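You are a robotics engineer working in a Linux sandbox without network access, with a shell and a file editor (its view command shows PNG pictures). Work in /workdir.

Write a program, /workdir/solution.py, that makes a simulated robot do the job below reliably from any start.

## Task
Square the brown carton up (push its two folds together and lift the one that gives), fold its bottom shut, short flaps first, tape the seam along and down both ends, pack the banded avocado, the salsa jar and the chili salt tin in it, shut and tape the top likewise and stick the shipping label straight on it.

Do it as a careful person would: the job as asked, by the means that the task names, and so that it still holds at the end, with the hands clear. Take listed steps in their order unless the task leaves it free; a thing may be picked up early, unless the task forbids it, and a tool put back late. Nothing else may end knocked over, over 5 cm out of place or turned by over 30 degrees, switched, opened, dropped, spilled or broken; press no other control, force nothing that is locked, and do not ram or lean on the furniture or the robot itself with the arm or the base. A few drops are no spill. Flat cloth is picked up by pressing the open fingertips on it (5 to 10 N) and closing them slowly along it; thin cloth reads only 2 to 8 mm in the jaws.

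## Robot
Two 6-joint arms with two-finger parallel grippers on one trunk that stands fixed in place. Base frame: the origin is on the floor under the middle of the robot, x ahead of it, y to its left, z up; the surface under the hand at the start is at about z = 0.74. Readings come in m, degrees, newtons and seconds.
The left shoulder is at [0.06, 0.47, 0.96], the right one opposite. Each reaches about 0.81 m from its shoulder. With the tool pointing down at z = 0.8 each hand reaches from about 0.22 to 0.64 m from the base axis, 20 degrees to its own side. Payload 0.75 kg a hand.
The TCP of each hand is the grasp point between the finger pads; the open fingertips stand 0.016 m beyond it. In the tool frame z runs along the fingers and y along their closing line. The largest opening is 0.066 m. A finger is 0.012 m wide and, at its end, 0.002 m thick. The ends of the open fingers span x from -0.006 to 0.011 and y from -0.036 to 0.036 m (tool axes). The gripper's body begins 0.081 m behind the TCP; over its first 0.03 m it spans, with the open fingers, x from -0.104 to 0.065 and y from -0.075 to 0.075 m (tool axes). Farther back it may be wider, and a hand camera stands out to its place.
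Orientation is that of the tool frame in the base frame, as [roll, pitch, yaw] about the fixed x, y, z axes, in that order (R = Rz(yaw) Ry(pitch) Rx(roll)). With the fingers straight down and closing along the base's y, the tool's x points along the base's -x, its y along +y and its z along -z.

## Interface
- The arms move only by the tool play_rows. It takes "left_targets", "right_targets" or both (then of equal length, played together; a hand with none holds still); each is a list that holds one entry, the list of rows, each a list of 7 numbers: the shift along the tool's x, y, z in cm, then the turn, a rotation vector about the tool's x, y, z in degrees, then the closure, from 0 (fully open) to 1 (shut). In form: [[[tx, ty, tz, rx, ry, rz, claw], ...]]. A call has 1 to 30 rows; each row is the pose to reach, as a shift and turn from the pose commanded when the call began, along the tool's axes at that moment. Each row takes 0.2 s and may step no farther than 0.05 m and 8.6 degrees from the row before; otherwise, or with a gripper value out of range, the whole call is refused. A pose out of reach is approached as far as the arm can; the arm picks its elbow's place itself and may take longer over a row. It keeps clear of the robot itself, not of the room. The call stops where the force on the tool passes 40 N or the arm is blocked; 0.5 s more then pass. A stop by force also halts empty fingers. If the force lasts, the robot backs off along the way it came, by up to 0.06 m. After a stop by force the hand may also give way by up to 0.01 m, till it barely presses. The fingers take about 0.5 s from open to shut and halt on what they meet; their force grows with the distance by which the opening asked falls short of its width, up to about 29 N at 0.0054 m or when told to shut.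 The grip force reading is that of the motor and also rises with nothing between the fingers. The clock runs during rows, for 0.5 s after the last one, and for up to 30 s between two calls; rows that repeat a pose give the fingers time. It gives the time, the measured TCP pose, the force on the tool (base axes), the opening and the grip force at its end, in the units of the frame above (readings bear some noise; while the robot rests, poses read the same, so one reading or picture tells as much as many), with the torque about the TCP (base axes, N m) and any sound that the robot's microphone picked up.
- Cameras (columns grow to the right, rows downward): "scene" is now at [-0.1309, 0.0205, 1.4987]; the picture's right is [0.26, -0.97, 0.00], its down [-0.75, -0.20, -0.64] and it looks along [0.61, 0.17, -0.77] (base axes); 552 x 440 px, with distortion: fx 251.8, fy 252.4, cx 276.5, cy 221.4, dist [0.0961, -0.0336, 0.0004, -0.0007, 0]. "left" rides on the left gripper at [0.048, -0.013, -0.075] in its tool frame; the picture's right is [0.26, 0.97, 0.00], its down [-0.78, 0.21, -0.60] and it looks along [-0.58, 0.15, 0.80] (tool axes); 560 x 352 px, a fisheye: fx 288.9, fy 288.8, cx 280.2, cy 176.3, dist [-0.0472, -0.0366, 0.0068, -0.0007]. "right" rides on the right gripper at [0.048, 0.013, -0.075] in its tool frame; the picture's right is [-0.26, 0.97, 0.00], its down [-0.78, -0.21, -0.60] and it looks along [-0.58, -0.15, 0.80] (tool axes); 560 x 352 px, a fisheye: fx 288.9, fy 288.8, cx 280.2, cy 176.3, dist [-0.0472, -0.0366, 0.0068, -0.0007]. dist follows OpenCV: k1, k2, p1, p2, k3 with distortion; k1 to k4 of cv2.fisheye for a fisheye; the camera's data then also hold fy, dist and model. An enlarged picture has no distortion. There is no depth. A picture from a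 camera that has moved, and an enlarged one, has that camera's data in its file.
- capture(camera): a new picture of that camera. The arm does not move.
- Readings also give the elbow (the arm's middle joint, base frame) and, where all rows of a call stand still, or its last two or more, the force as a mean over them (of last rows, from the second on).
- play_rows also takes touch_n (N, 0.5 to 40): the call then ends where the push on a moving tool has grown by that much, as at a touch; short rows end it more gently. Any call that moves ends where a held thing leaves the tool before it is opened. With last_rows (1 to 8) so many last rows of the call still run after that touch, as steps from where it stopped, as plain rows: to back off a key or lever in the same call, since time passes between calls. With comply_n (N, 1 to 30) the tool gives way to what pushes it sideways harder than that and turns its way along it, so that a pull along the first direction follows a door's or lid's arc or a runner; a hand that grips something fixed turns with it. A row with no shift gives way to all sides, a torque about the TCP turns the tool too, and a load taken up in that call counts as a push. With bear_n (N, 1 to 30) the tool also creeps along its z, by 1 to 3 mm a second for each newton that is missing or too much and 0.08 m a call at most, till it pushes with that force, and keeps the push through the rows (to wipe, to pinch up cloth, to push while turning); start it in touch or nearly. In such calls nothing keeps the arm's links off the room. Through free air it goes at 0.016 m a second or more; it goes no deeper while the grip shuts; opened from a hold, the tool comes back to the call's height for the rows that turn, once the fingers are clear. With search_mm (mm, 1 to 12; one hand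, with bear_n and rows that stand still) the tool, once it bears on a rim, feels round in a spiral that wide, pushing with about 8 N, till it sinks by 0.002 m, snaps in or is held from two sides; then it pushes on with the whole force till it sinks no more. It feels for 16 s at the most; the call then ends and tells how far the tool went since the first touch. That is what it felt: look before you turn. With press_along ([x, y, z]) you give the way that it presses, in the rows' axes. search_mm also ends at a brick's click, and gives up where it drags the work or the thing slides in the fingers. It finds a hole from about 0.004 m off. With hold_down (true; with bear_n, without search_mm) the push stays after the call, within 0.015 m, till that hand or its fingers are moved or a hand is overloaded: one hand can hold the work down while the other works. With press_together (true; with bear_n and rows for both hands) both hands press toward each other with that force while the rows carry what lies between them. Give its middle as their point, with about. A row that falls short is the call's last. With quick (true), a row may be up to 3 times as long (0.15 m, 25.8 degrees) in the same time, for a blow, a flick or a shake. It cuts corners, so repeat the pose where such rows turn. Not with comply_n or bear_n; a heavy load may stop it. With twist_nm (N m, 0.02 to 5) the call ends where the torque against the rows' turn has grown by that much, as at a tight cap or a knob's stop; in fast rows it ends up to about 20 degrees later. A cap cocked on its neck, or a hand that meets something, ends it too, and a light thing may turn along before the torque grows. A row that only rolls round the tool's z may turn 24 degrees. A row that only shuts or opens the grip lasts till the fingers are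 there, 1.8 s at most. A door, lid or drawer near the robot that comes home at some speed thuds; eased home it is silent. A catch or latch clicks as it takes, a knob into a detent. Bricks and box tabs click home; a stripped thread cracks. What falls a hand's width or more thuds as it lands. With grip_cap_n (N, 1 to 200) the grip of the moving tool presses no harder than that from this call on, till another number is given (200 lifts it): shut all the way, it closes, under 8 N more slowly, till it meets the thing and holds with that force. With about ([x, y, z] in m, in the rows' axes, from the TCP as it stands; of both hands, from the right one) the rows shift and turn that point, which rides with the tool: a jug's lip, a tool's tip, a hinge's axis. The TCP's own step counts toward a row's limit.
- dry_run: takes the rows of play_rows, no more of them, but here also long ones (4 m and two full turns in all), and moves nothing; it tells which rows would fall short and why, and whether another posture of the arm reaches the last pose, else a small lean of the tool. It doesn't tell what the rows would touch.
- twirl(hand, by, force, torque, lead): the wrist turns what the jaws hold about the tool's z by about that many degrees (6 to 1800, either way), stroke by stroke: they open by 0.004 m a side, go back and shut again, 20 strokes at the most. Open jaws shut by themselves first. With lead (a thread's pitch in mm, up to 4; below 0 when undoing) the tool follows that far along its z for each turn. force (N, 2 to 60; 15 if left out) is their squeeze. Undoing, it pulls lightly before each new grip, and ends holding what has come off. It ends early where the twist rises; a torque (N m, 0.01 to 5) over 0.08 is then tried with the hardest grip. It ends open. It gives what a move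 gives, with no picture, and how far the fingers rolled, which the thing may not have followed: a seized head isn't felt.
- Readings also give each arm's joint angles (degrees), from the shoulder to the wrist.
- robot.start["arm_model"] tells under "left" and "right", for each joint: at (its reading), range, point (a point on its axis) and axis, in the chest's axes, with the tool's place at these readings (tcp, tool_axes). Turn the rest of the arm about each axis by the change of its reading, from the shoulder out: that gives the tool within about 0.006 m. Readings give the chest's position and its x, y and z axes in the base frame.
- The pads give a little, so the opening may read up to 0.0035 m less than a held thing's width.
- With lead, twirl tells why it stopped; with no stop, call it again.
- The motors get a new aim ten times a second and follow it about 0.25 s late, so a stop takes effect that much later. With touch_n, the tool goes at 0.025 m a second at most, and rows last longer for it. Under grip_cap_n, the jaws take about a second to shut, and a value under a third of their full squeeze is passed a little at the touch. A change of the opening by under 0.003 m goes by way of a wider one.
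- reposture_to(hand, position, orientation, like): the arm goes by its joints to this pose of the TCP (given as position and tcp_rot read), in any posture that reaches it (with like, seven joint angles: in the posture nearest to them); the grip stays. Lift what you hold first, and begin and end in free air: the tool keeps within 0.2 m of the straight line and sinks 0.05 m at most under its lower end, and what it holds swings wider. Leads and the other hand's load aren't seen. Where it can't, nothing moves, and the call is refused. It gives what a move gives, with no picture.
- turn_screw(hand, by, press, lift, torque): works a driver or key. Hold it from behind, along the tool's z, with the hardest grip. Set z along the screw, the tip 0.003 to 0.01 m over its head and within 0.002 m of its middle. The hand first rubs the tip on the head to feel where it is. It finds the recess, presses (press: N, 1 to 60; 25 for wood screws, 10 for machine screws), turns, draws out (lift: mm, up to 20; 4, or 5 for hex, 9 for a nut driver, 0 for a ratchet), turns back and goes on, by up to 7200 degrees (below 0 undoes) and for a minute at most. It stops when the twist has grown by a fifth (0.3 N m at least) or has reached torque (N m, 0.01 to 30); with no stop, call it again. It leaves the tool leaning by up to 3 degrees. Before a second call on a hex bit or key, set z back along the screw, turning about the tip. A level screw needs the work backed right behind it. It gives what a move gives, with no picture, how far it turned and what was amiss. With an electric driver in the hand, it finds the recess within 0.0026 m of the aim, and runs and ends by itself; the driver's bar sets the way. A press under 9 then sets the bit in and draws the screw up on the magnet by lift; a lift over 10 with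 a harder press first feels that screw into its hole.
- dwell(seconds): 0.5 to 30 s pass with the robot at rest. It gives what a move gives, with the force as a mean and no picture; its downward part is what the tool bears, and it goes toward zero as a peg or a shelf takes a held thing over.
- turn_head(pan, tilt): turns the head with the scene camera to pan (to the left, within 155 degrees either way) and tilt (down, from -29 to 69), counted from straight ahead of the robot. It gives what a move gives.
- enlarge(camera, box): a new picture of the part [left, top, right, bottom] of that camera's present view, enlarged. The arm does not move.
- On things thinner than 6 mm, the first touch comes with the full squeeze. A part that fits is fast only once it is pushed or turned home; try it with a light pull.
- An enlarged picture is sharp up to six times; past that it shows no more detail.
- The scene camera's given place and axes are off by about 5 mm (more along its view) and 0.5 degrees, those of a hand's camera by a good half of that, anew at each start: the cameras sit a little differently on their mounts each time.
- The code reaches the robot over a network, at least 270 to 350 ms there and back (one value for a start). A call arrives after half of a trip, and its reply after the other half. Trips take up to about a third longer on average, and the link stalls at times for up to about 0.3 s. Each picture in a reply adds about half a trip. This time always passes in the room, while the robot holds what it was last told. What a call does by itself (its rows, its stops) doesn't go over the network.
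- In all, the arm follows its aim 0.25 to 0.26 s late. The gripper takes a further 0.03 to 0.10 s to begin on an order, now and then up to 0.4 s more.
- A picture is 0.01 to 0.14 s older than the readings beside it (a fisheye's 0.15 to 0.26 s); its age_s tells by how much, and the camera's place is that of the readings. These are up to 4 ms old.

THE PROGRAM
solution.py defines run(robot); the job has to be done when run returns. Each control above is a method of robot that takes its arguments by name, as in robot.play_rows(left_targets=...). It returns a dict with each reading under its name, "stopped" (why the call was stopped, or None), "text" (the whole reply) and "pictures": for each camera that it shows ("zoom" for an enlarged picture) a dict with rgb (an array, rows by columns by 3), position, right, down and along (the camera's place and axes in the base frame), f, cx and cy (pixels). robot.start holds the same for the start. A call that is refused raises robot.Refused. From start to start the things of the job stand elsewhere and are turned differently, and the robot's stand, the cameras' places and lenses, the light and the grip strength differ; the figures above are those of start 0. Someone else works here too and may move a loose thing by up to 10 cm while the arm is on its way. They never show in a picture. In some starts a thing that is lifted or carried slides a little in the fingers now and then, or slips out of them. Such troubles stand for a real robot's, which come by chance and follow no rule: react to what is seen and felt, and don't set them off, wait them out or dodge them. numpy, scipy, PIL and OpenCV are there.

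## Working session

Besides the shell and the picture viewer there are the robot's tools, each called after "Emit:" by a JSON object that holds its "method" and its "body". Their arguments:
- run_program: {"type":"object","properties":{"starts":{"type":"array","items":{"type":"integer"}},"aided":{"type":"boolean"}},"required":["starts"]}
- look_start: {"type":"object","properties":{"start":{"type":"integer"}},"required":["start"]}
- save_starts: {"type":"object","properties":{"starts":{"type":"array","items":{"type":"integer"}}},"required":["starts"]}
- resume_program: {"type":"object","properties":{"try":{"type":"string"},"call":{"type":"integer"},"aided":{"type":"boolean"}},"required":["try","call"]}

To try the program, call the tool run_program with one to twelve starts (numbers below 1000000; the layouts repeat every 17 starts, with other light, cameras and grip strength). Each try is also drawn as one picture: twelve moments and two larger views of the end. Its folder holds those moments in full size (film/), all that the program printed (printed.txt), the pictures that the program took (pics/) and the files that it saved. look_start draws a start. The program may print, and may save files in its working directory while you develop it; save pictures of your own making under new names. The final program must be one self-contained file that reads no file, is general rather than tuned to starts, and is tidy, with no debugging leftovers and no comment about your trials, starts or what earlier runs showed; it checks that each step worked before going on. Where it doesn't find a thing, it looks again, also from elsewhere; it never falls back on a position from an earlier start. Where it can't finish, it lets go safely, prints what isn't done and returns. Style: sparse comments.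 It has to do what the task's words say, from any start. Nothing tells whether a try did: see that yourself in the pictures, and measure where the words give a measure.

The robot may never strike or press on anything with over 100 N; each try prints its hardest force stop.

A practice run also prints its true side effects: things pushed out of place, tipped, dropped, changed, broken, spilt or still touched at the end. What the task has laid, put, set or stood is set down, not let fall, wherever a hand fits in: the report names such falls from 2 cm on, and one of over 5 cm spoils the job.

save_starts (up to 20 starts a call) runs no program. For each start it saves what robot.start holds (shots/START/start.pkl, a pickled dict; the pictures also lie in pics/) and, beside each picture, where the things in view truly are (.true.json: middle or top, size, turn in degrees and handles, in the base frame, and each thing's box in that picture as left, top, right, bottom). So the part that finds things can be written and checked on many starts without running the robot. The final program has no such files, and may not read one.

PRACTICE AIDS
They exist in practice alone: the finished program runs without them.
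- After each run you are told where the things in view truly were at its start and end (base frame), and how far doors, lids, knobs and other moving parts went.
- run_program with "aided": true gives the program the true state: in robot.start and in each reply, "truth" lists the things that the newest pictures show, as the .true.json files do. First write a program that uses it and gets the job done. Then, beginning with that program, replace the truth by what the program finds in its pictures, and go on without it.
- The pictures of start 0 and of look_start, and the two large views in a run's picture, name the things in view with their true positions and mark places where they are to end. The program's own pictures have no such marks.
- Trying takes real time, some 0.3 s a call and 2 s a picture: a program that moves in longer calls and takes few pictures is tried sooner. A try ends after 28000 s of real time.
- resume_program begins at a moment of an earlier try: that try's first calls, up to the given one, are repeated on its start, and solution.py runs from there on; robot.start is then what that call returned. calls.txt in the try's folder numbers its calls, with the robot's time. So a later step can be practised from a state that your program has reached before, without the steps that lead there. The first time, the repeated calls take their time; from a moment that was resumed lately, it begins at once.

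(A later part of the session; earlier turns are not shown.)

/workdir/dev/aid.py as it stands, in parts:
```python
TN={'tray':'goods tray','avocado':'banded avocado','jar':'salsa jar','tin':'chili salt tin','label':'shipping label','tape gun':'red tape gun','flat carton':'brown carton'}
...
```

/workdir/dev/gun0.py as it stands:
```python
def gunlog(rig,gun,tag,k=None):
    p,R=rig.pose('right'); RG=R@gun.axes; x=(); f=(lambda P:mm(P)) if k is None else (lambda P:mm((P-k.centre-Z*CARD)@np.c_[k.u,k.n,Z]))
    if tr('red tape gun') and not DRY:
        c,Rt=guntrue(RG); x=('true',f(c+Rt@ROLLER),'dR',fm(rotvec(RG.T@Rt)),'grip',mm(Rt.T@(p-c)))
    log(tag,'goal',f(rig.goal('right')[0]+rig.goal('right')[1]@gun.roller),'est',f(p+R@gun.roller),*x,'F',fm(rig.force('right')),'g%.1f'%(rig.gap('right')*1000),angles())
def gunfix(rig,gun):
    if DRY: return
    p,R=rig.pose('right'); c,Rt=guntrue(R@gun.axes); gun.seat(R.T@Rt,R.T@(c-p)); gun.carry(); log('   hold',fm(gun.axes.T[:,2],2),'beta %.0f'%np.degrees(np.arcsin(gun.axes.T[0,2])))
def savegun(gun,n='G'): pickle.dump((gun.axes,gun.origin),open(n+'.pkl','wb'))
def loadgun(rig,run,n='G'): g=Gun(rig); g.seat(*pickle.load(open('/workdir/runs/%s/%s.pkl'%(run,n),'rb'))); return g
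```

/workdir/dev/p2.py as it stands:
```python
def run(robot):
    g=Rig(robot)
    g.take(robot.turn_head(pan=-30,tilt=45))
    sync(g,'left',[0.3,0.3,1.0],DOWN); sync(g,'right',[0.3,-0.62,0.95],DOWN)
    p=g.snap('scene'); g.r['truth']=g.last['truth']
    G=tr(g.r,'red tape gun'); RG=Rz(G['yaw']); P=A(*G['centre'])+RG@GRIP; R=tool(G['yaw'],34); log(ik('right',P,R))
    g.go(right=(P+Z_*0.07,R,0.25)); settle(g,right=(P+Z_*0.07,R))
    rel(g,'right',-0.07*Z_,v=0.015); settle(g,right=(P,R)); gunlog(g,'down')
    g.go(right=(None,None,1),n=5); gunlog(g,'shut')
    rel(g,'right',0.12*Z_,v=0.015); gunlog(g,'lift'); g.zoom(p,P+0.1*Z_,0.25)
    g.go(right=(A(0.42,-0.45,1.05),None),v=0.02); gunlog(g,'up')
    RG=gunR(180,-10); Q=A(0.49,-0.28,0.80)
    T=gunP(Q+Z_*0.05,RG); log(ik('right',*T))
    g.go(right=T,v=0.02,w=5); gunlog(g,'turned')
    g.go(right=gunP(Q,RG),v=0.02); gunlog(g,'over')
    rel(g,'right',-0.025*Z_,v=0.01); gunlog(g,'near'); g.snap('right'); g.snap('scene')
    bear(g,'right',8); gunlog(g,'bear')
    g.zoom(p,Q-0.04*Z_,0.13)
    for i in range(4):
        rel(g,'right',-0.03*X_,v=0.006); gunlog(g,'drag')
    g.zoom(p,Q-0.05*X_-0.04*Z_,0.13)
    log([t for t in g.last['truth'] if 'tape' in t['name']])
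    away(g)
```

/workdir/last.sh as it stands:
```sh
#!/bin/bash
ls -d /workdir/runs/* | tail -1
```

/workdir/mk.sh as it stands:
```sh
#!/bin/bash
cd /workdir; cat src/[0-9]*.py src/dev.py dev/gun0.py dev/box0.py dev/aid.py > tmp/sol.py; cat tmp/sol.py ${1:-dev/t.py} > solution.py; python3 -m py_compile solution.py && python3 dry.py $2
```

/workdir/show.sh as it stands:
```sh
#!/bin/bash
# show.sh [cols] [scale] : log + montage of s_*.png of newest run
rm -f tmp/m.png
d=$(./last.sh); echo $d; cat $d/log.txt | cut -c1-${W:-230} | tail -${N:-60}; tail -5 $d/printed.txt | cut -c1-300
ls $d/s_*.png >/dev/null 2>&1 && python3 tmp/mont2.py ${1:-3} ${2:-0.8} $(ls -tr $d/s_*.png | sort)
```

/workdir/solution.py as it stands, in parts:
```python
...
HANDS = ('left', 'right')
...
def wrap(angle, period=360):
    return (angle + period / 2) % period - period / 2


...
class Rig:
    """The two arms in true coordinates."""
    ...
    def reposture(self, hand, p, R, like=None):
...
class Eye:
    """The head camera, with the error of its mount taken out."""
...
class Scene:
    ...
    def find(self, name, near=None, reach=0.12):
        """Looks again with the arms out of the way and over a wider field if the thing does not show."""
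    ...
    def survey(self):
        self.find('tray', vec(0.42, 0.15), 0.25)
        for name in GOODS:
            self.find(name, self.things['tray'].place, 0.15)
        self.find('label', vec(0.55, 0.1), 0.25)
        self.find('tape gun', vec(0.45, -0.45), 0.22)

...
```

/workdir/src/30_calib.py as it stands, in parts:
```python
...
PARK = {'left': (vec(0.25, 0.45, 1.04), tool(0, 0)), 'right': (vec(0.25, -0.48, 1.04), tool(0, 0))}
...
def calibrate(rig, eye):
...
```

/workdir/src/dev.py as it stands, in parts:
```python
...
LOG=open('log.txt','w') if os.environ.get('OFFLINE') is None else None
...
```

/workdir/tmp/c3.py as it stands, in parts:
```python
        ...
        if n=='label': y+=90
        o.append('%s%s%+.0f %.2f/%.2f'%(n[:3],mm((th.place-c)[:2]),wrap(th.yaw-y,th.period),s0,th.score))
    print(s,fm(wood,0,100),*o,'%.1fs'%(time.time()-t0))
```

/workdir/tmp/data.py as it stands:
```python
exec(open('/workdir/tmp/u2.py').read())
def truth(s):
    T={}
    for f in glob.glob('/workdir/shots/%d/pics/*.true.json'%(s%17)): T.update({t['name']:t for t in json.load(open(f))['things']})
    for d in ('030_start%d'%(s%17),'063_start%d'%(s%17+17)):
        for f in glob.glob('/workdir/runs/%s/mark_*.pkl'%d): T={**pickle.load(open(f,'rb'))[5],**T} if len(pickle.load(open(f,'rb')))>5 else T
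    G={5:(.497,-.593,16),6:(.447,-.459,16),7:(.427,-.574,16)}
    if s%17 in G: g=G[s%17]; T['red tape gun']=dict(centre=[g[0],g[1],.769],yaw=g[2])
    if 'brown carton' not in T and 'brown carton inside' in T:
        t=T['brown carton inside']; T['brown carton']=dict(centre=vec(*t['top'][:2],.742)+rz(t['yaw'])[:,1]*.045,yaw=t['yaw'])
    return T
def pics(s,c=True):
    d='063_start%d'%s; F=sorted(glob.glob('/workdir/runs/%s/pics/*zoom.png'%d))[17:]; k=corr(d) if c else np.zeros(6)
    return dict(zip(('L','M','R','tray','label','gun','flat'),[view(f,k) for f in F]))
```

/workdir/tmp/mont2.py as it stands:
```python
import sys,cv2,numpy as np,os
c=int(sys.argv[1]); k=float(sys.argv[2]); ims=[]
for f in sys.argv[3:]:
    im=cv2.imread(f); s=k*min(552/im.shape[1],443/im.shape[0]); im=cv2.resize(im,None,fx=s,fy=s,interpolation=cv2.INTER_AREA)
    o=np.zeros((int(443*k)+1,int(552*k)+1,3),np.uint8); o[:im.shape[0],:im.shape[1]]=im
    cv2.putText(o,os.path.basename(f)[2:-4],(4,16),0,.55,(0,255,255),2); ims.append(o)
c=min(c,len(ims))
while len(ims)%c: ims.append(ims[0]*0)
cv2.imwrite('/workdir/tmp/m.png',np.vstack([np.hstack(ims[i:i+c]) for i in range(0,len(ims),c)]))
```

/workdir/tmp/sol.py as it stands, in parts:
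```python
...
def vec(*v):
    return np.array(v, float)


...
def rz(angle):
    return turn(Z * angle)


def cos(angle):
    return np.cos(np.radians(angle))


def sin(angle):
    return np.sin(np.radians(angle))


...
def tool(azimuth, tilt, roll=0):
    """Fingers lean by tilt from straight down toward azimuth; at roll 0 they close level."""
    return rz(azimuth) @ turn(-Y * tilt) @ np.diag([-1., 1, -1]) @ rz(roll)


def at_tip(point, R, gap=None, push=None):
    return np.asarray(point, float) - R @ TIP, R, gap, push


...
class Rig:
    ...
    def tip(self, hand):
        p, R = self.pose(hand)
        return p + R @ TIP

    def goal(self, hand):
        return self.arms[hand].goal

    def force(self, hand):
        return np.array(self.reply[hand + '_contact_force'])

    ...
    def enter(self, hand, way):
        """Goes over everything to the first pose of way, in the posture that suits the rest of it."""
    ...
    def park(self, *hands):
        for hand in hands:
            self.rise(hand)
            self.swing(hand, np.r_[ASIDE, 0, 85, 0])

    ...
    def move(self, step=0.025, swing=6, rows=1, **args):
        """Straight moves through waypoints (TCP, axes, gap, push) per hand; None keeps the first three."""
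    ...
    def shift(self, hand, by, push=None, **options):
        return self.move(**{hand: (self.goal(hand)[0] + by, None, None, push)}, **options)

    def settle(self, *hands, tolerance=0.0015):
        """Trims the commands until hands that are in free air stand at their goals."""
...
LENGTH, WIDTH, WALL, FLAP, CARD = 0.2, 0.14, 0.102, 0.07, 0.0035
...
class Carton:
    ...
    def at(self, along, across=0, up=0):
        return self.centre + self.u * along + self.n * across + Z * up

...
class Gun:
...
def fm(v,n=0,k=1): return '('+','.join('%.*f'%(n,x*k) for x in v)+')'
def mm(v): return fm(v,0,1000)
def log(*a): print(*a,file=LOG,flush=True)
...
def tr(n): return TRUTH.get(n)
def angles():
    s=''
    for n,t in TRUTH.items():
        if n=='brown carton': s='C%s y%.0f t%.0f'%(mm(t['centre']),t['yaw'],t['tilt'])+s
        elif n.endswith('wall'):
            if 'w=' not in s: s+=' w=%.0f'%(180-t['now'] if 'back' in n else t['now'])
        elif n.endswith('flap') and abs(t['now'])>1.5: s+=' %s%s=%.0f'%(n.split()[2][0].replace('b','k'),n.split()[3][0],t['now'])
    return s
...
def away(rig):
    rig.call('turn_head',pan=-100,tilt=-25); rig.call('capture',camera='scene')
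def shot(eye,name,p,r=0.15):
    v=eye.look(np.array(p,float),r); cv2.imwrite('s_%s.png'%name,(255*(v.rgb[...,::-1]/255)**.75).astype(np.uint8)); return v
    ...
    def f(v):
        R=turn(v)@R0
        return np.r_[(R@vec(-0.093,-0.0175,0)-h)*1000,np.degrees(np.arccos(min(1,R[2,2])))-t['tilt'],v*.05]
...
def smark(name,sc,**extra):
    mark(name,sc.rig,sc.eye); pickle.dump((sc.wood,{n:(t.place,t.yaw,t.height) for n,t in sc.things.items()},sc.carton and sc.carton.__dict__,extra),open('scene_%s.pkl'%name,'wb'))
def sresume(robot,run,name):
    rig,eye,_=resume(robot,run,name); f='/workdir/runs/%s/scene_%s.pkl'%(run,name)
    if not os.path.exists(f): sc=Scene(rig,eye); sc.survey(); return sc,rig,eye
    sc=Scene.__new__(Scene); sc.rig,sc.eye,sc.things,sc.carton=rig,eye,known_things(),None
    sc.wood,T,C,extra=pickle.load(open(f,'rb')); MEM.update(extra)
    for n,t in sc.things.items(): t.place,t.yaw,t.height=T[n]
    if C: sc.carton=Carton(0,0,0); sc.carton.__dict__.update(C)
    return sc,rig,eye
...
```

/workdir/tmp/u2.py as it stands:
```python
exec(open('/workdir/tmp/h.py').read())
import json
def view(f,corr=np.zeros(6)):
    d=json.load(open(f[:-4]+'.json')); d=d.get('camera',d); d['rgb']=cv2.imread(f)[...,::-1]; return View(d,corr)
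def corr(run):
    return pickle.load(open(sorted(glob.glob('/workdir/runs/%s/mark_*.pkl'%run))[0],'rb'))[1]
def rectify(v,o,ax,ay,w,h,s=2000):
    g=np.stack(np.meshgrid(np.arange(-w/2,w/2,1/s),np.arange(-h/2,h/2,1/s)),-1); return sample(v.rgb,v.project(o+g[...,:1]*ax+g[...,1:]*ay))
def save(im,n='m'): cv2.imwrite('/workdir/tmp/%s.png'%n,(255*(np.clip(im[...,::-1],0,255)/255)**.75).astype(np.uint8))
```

```bash
cd /workdir; cat > dev/t.py <<'E'
def run(robot):
    sc,rig,eye=sresume(robot,'070_start0','lifted'); k=sc.carton; roll=MEM['roll']; c=k.at(0,.026,CARD); end=c+k.u*.057
    def pose(a,r,gap=None): return at_tip(end+(Z*sin(a)-k.u*cos(a))*r,tool(k.yaw,63,roll),gap)
    def see(n):
        shot(eye,n,c+Z*.02,.11); t=tr('shipping label'); log(n,'tip',mm((rig.tip('left')-c)@rz(k.yaw)),mm((vec(*t['centre'])-c)@rz(k.yaw)),t['yaw']+90,t['tilt'],t['foot_top_z'],'F',fm(rig.force('left')),fm(rig.force('right')),angles()[:24])
    p,R,*_=pose(39,.092)
    rig.move(left=[(rig.goal('left')[0]+Z*.04,),(p+Z*.03,R),(p+Z*.012,R)],step=.02); rig.settle('left'); see('0')
    for i,(a,r) in enumerate(((36,.092),(25,.093),(13,.094),(3,.094))):
        rig.move(left=pose(a,r),step=.005); see('1%d'%i)
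    smark('laid',sc,roll=roll)
    R=tool(k.yaw+110,30)
    def press(x,y,up=0,F=0): return at_tip(c+k.u*x+k.n*y+Z*up,R,0,-Z*F)
    rig.enter('right',[press(.0,0,.02),press(.05,0)]); rig.settle('right'); rig.move(right=press(0,0,0,6),step=.005); see('2')
    rig.move(right=press(.05,0,0,6),step=.008); rig.move(right=[press(.05,0,.012),press(.0,0,.012),press(.0,0,0,6)],step=.008); see('3')
    p=rig.goal('left')[0]; rig.move(left=(p+Z*.003,None,.008),rows=4); see('4')
    for i in range(3): rig.shift('left',-k.u*.012,step=.004); see('5%d'%i)
    rig.move(left=(rig.goal('left')[0]-k.u*.03+Z*.05,)); rig.park('left'); see('6')
    rig.move(right=press(-.05,0,0,6),step=.008); rig.move(right=press(-.05,0,.02)); rig.park('right'); see('7'); away(rig)
E
./mk.sh dev/t.py
```

```text
calls 698
```

Emit:
{"method": "resume_program", "body": {"try": "070_start0", "call": 657, "aided": true}}

```text
start 0: the program ran to its end; ended at 1334 s after 45 calls; force stops 0; side effects: none; picture: runs/071_start0/film.png
truly, at the start (base frame, m): brown carton middle [0.363, -0.065, 0.742], turned -89.0 degrees; banded avocado middle [0.316, 0.183, 0.772], turned -86.0 degrees; brown carton inside top [0.318, -0.066, 0.813], turned -89.0 degrees; salsa jar middle [0.383, 0.24, 0.778], turned -86.0 degrees; chili salt tin middle [0.388, 0.15, 0.761], turned -86.0 degrees; shipping label middle [0.534, 0.18, 0.815], turned -113.0 degrees; brown carton left wall middle [0.362, -0.035, 0.748], turned to 2.0 degrees (shut 90.0, open 0.0); brown carton left bottom flap middle [0.279, -0.037, 0.748], turned to 0.0 degrees (shut 90.0, open 0.0); brown carton front bottom flap middle [0.276, -0.067, 0.742], turned to 0.0 degrees (shut 90.0, open 0.0); brown carton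 left top flap middle [0.444, -0.033, 0.748], turned to 0.0 degrees (shut 90.0, open 0.0); brown carton front top flap middle [0.449, -0.063, 0.742], turned to 0.0 degrees (shut 90.0, open 0.0); brown carton back wall middle [0.366, -0.205, 0.751], turned to 178.0 degrees (shut 90.0, open 0.0); brown carton back bottom flap middle [0.279, -0.207, 0.751], turned to 0.0 degrees (shut 90.0, open 0.0); brown carton back top flap middle [0.452, -0.203, 0.751], turned to 0.0 degrees (shut 90.0, open 0.0); goods tray middle [0.352, 0.193, 0.746], turned -86.0 degrees; label feeder middle [0.558, 0.17, 0.777], turned -113.0 degrees
truly, at the end (base frame, m): brown carton middle [0.415, -0.101, 0.792], turned -30.0 degrees; shipping label middle [0.396, -0.144, 0.846], turned -120.0 degrees; brown carton back top flap middle [0.361, -0.194, 0.843], turned to 89.7 degrees (shut 90.0, open 0.0); red tape gun middle [0.471, -0.437, 0.769], turned -10.0 degrees; brown carton back wall middle [0.343, -0.225, 0.792], turned to 90.4 degrees (shut 90.0, open 0.0); brown carton right top flap middle [0.436, -0.196, 0.839], turned to 90.0 degrees (shut 90.0, open 0.0); brown carton left top flap middle [0.322, -0.13, 0.839], turned to 90.0 degrees (shut 90.0, open 0.0); brown carton right wall middle [0.467, -0.214, 0.792], turned to 89.6 degrees (shut 90.0, open 0.0); brown carton front top flap middle [0.397, -0.132, 0.843], turned to 90.4 degrees (shut 90.0, open 0.0); goods tray middle [0.351, 0.193, 0.746], turned -86.0 degrees
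truly, parts that move: brown carton left wall turns from 90 (shut) to 0 (open) degrees: 2 at the start, 2 to 89.6 on the way, 89.6 at the end; brown carton left bottom flap turns from 90 (shut) to 0 (open) degrees: 0 at the start, 0 to 0 on the way, 0 at the end; brown carton front bottom flap turns from 90 (shut) to 0 (open) degrees: 0 at the start, 0 to 0 on the way, 0 at the end; brown carton left top flap turns from 90 (shut) to 0 (open) degrees: 0 at the start, 0 to 90 on the way, 90 at the end; brown carton front top flap turns from 90 (shut) to 0 (open) degrees: 0 at the start, 0 to 90.4 on the way, 90.4 at the end; brown carton back wall turns from 90 (shut) to 0 (open) degrees: 178 at the start, 90.4 to 178 on the way, 90.4 at the end; brown carton back bottom flap turns from 90 (shut) to 0 (open) degrees: 0 at the start, 0 to 0 on the way, 0 at the end; brown carton back top flap turns from 90 (shut) to 0 (open) degrees: 0 at the start, 0 to 90.3 on the way, 89.7 at the end
```

```bash
cd /workdir; W=150 ./show.sh 5 .7
```

```text
/workdir/runs/071_start0
0 tip (-15,-0,68) (9,-4,41) -31.0 41 [0.853, 0.922] F (0,-2,-5) (2,-1,0) C(429,-111,792) y-31 t90
10 tip (-18,1,58) (7,-4,32) -31.0 39 [0.845, 0.911] F (-0,-2,3) (1,0,1) C(429,-111,792) y-31 t90
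11 tip (-27,-0,45) (2,-4,25) -31.0 29 [0.845, 0.898] F (4,-9,-2) (-0,0,1) C(429,-111,792) y-31 t90
12 tip (-34,0,24) (-1,-4,15) -31.0 16 [0.845, 0.878] F (-0,3,2) (0,0,1) C(429,-111,792) y-31 t90
13 tip (-36,0,10) (-3,-4,8) -31.0 1 [0.845, 0.863] F (0,-3,3) (1,-1,0) C(429,-111,792) y-31 t90
MARK laid call 670 t 1274.3
2 tip (-37,1,9) (-3,-4,8) -31.0 0 [0.844, 0.863] F (2,-2,3) (-3,-4,18) C(429,-111,792) y-31 t90
3 tip (-37,1,9) (-3,-4,7) -31.0 0 [0.844, 0.863] F (1,-0,4) (-2,-3,19) C(430,-111,792) y-31 t90
4 tip (-40,0,5) (-4,-3,3) -31.0 0 [0.844, 0.854] F (3,-8,-7) (-2,-4,19) C(430,-110,792) y-31 t90
50 tip (-50,2,7) (-4,-3,2) -31.0 0 [0.844, 0.852] F (4,-13,-7) (-2,-3,18) C(430,-110,792) y-31 t90
51 tip (-61,1,6) (-4,-3,2) -31.0 0 [0.844, 0.851] F (5,-12,-6) (-2,-3,18) C(430,-110,792) y-31 t90
52 tip (-74,2,7) (-4,-3,2) -31.0 0 [0.844, 0.851] F (3,-12,-6) (-2,-4,17) C(430,-110,792) y-31 t90
6 tip (-429,469,214) (-4,-3,1) -31.0 0 [0.844, 0.85] F (2,1,2) (-4,-4,17) C(430,-110,792) y-31 t90
7 tip (-429,469,213) (-21,-2,-0) -30.0 0 [0.844, 0.848] F (1,2,1) (7,-0,3) C(415,-101,792) y-30 t90
```

View /workdir/tmp/m.png

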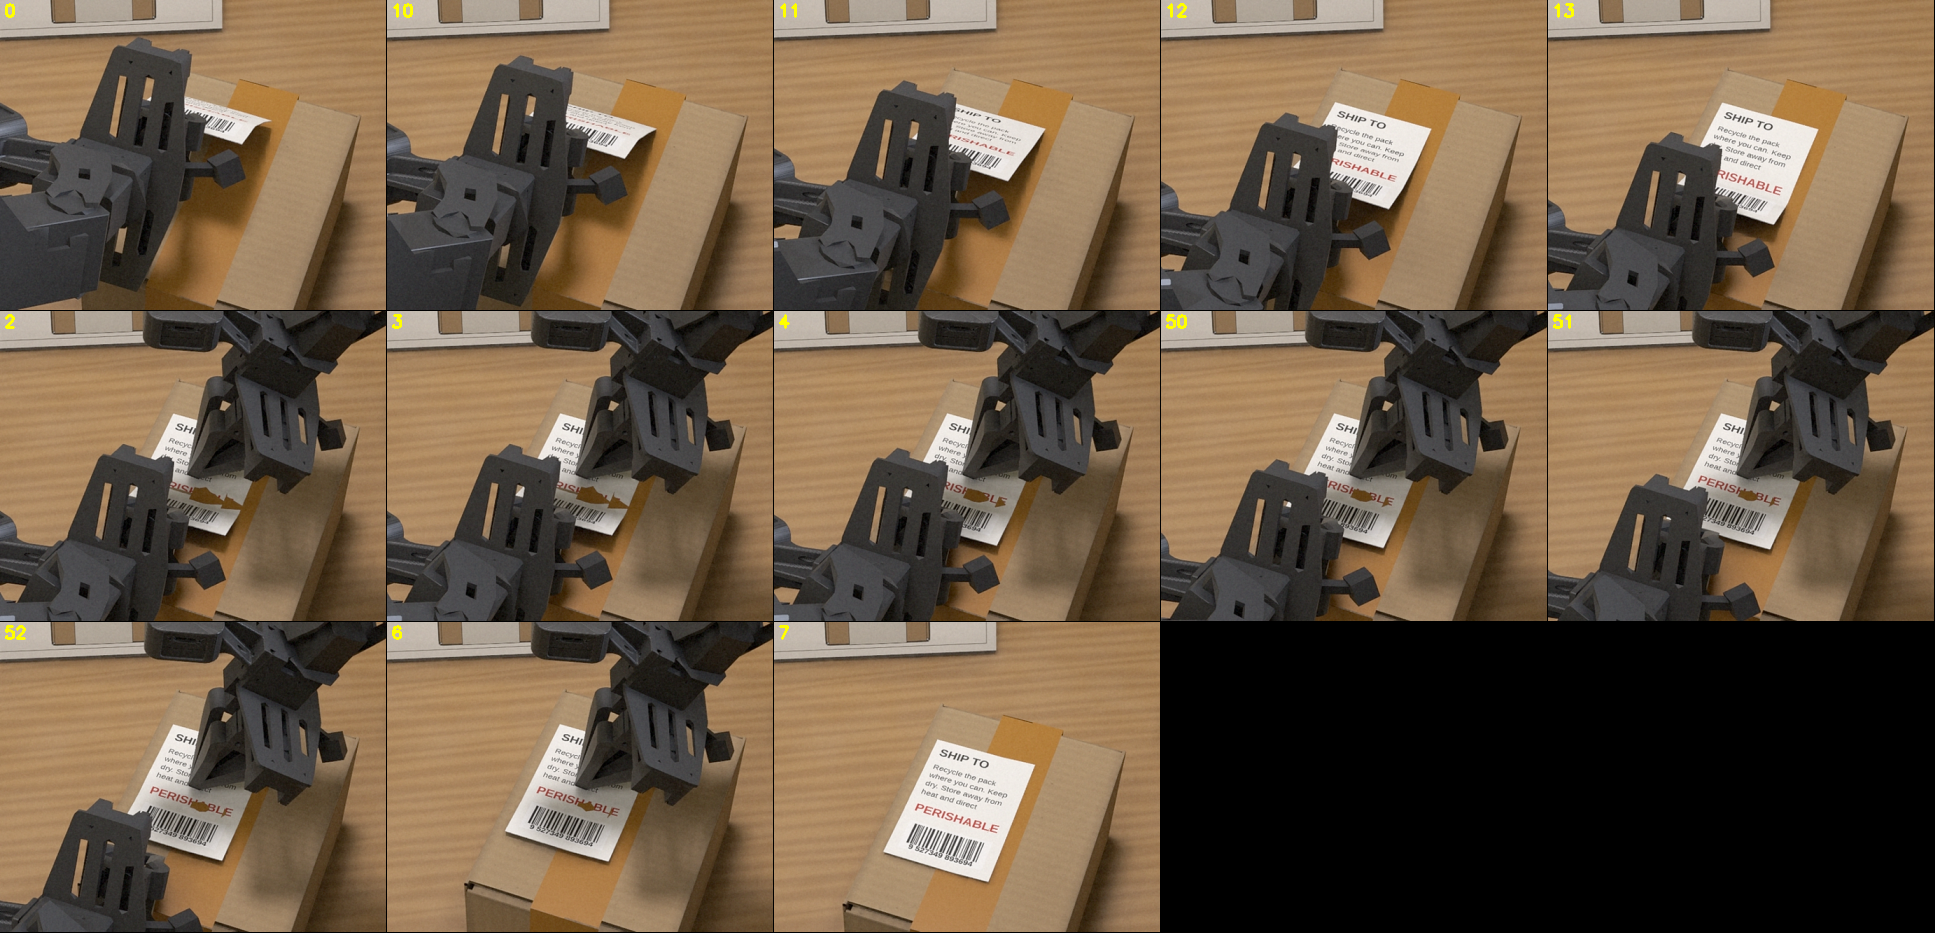

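```bash
cd /workdir
cat tmp/p2.py | head -30; python3 - <<'E'
exec(open('/workdir/tmp/data.py').read())
for s in range(17):
    T=truth(s); c=T['brown carton']; f=vec(*c['centre'])+rz(c['yaw'])[:,0]*.07
    g=lambda n:(mm(T[n]['centre'][:2])+'%.0f'%T[n]['yaw']) if n in T else '-'
    print(s,'flat',mm(f[:2]),c['yaw'],'tray',g('goods tray'),'feed',g('label feeder'),'gun',g('red tape gun'),'leaf',g('carton leaflet'))
E
```

```text
exec(open('/workdir/tmp/data.py').read())
import time
def fake(s):
    T=truth(s); sc=Scene.__new__(Scene); sc.things=known_things(); sc.carton=None
    for n,tn in (('tray','goods tray'),('avocado','banded avocado'),('jar','salsa jar'),('tin','chili salt tin'),('label','shipping label'),('tape gun','red tape gun'),('flat carton','brown carton')):
        if tn not in T: continue
        t=sc.things[n]; t.yaw=T[tn]['yaw']+90*(n=='label'); t.place=vec(*T[tn]['centre'][:2],t.height)+rz(t.yaw)[:,0]*{'avocado':-.0055,'flat carton':.07}.get(n,0)
    return sc
if __name__=='__main__':
  for s in range(17):
    sc=fake(s); sc.things['flat carton'].place=None; sc.carton=Carton(vec(.41,min(-.17,sc.things['tray'].place[1]-.36),.843),-30,.103); o=[]; t0=time.time()
    for n in GOODS:
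        p=plan_packing(sc,n)
        if p[0]>4: o.append('%s direct %.0f'%(n,p[0]))
        else:
            try: p=plan_relay(sc,n); o.append('%s relay %.0f t%.0f %s'%(n,p[0],np.degrees(np.arccos(-p[1][0][1][2,2])),mm(p[2][-1][0][:2])))
            except Failed as e: o.append('%s FAIL'%n)
        sc.things[n].place=None
    print(s,'y %.2f'%sc.carton.centre[1],mm(sc.things['tape gun'].place[:2]) if sc.things['tape gun'].place is not None else '','gap %.0f'%(1000*clearance(sc.things['tray'].place+cuboid((-100,0,100),(-80,0,80),(0,))@rz(sc.things['tray'].yaw).T,[sc.carton.block()])),*o,'%.1fs'%(time.time()-t0),sep=' | ',flush=True)
0 flat (364,-135) -89.0 tray (352,193)-86 feed (558,170)-113 gun (467,-441)-10 leaf -
1 flat (385,-275) -81.0 tray (405,40)-87 feed (606,13)-106 gun (432,-532)11 leaf -
2 flat (401,-112) -72.0 tray (403,212)-95 feed (583,137)-108 gun (472,-421)12 leaf -
3 flat (426,-78) -86.0 tray (427,220)-7 feed (640,233)-94 gun (491,-370)11 leaf -
4 flat (451,-264) -65.0 tray (392,160)-94 feed (576,39)-82 gun (436,-556)8 leaf -
5 flat (476,-272) -104.0 tray (406,59)-103 feed (609,69)-103 gun (497,-593)16 leaf -
6 flat (370,-179) -107.0 tray (369,133)-97 feed (560,152)-115 gun (447,-459)16 leaf -
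7 flat (489,-247) -89.0 tray (352,82)105 feed (577,18)-75 gun (427,-574)16 leaf -
8 flat (440,-215) -91.0 tray (370,84)-15 feed (586,80)-93 gun (465,-489)8 leaf -
9 flat (391,-263) -82.0 tray (333,93)-113 feed (530,33)-90 gun - leaf -
10 flat (370,-299) -97.0 tray (349,104)-101 feed (555,9)-71 gun - leaf -
11 flat (341,-133) -108.0 tray (319,255)-88 feed (551,159)-79 gun - leaf -
12 flat (407,-185) -90.0 tray (342,77)0 feed (566,91)-118 gun - leaf -
13 flat (531,-220) -67.0 tray (425,108)-83 feed (611,109)-114 gun - leaf -
14 flat (443,-13) 51.0 tray (383,310)-95 feed (587,203)-98 gun (443,-361)18 leaf -
15 flat (397,-270) -79.0 tray (339,101)-99 feed (523,12)-85 gun - leaf -
16 flat (361,-274) -100.0 tray (473,150)179 feed (559,-30)-117 gun - leaf -
```

View /workdir/tmp/lay.png

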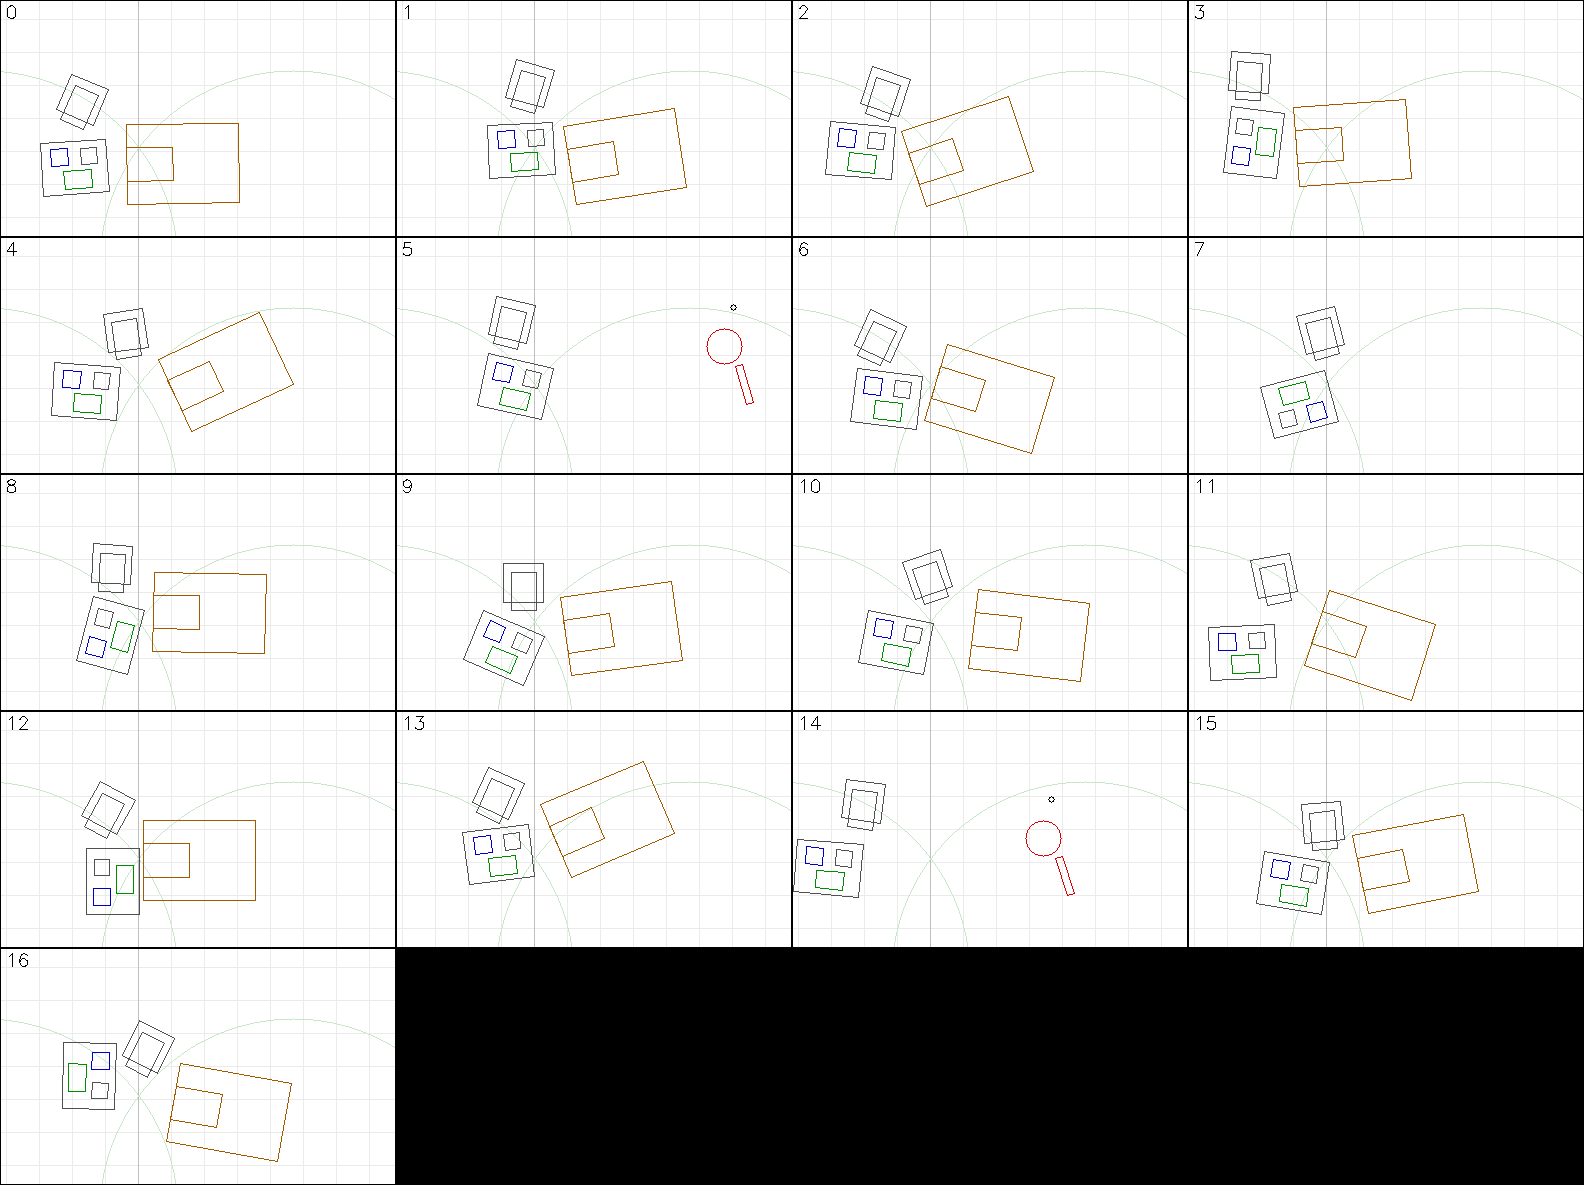

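```bash
cd /workdir; cut -c1-170 runs/036_start0/log.txt | head -40; sed -n '/^def run/,$p' runs/036_start0/solution.py
```

```text
cut: runs/036_start0/log.txt: No such file or directory
sed: can't read runs/036_start0/solution.py: No such file or directory
```

```bash
cd /workdir; d=$(ls -d runs/036*|head -1); ls -d runs/036*; cut -c1-170 $d/log.txt | head -40; sed -n '/^def run/,$p' $d/solution.py
```

```text
runs/036_start3
air 0 lag (2,1,3) F(10,8,-4) moved 0 lag (-1,1,1) F(-9,-8,2) moved 0
on l(244,451,1023)e(-2,1,-1)F(1,-1,-0) r(429,-129,753)e(-0,-2,-0)F(5,4,2) C(421,-9,745) y-86 t2 w=2
free flat 5 lag (5,-7,0) F(7,10,1) moved 22 lag (-8,11,0) F(-7,-11,9) moved -21
free flat 15 lag (7,-11,0) F(8,11,9) moved 17 lag (-8,13,0) F(-10,-14,22) moved -14
held l(419,40,749)e(1,-1,-2)F(8,-7,25) r(437,-139,754)e(8,-11,1)F(-7,-11,21) C(430,-11,742) y-86 t0 w=2
held flat 5 lag (6,-10,-1) F(7,11,2) moved 0 lag (-10,18,-1) F(-13,-17,14) moved -1
   #67 stopped in row 5 (right hand): the force on the tool passed its limit at 40 N (the readings are from after the stop); the commanded pose is now the measured one
held flat 15 lag (7,-10,-1) F(8,12,9) moved 0 lag (0,0,0) F(4,6,4) moved -1
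on r(431,-128,757)e(2,-0,0)F(9,5,-1) C(433,-8,742) y-84 t0 w=2
held, tilt 5 lag (5,-8,-0) F(6,6,-1) moved 13 lag (-9,10,-0) F(-6,-10,14) moved -12
held, tilt 15 lag (8,-12,-0) F(6,9,6) moved 6 lag (-8,17,1) F(-12,-16,29) moved -5
on r(431,-127,758)e(1,1,1)F(8,6,-1) C(438,-8,742) y-83 t0 w=2
held, tilt 5 lag (5,-7,-0) F(7,6,-0) moved 16 lag (-10,12,-0) F(-6,-10,12) moved -11
held, tilt 15 lag (8,-9,-1) F(7,9,7) moved 9 lag (-8,18,0) F(-12,-17,30) moved -7
on r(431,-126,753)e(1,1,-0)F(5,3,7) C(441,-12,742) y-82 t0 w=2
held, tilt 5 lag (5,-6,-0) F(7,6,-2) moved 24 lag (-10,11,-0) F(-7,-9,12) moved -20
held, tilt 15 lag (8,-10,-0) F(5,10,6) moved 8 lag (-9,19,1) F(-12,-18,29) moved -10
def run(robot):
    rig,eye,_=resume(robot,'030_start3','cal'); eye.look(vec(.42,-.08,.76),.3)
    C=tr('brown carton'); yaw=C['yaw']; u,v=rz(yaw)[:,0],rz(yaw)[:,1]; c=vec(*C['centre'][:2],TABLE)
    def drag(tag,N):
        out=[]
        for d in(.04,-.04):
            c0=vec(*tr('brown carton')['centre']); rig.shift('right',u*d,-Z*N,step=.008); out.append('lag %s F%s moved %.0f'%(mm(rig.lag('right')),fm(rig.force('right')),(tr('brown carton')['centre']-c0)@u*1000))
        log(tag,N,*out)
    R=tool(yaw+180,0); rig.reposture('right',*at_tip(c+u*.12+Z*.06,R)[:2]); drag('air',0)
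    rig.move(right=at_tip(c+u*.12+Z*.022,R)); rig.feel('right',-Z,5,.03,lag=.004); brief(rig,'on')
    for N in(5,15): drag('free flat',N)
    rig.reposture('left',*at_tip(c-u*.05+Z*.08,tool(yaw,30))[:2]); rig.move(left=at_tip(c-u*.05+Z*.022,tool(yaw,30))); rig.feel('left',-Z,25,.03,lag=.004); brief(rig,'held')
    for N in(5,15): drag('held flat',N)
    for R in (tool(yaw+180,45),tool(yaw+180,40,180),tool(yaw+180,35,90)):
        rig.shift('right',Z*.05); rig.reposture('right',*at_tip(c+u*.12+Z*.08,R)[:2]); rig.move(right=at_tip(c+u*.12+Z*.03,R,.0 if abs(R[2,1])>.1 else JAWS)); rig.feel('right',-Z,5,.04,lag=.004); brief(rig,'on',['right'])
        for N in(5,15): drag('held, tilt',N)
    away(rig)
```

```bash
cd /workdir; cat >> src/dev.py <<'E'
E
cat > dev/t.py <<'E'
def run(robot):
    rig=Rig(robot)
    for h in HANDS: rig.reposture(h,*PARK[h])
    eye=Eye(rig); calibrate(rig,eye); sc=Scene(rig,eye); sc.survey(); sc.find('flat carton',vec(.43,-.17),.22)
    for n,t in sc.things.items():
        T=tr(TN[n]); c=vec(*T['centre'])+rz(T['yaw'])[:,0]*{'avocado':-.0055,'flat carton':.07}.get(n,0)
        print(n[:4],mm((t.place-c)[:2]),'%+.0f %.2f'%(wrap(t.yaw-T['yaw']-90*(n=='label'),t.period),t.score),end=' | ',file=LOG)
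    log(); shot(eye,'all',vec(.45,-.2,.76),.55); smark('cal',sc); away(rig)
E
cat src/[0-9]*.py src/dev.py dev/gun0.py dev/box0.py dev/aid.py dev/t.py > solution.py; python3 -m py_compile solution.py; sed -n '/^def calibrate/,$p' src/30_calib.py | head -5; cat last.sh
```

```text
def calibrate(rig, eye):
    sightings = []
    for hand in HANDS:
        for *p, azimuth, tilt, roll in SHOW_POSES[hand]:
            try:
#!/bin/bash
ls -d /workdir/runs/* | tail -1
```

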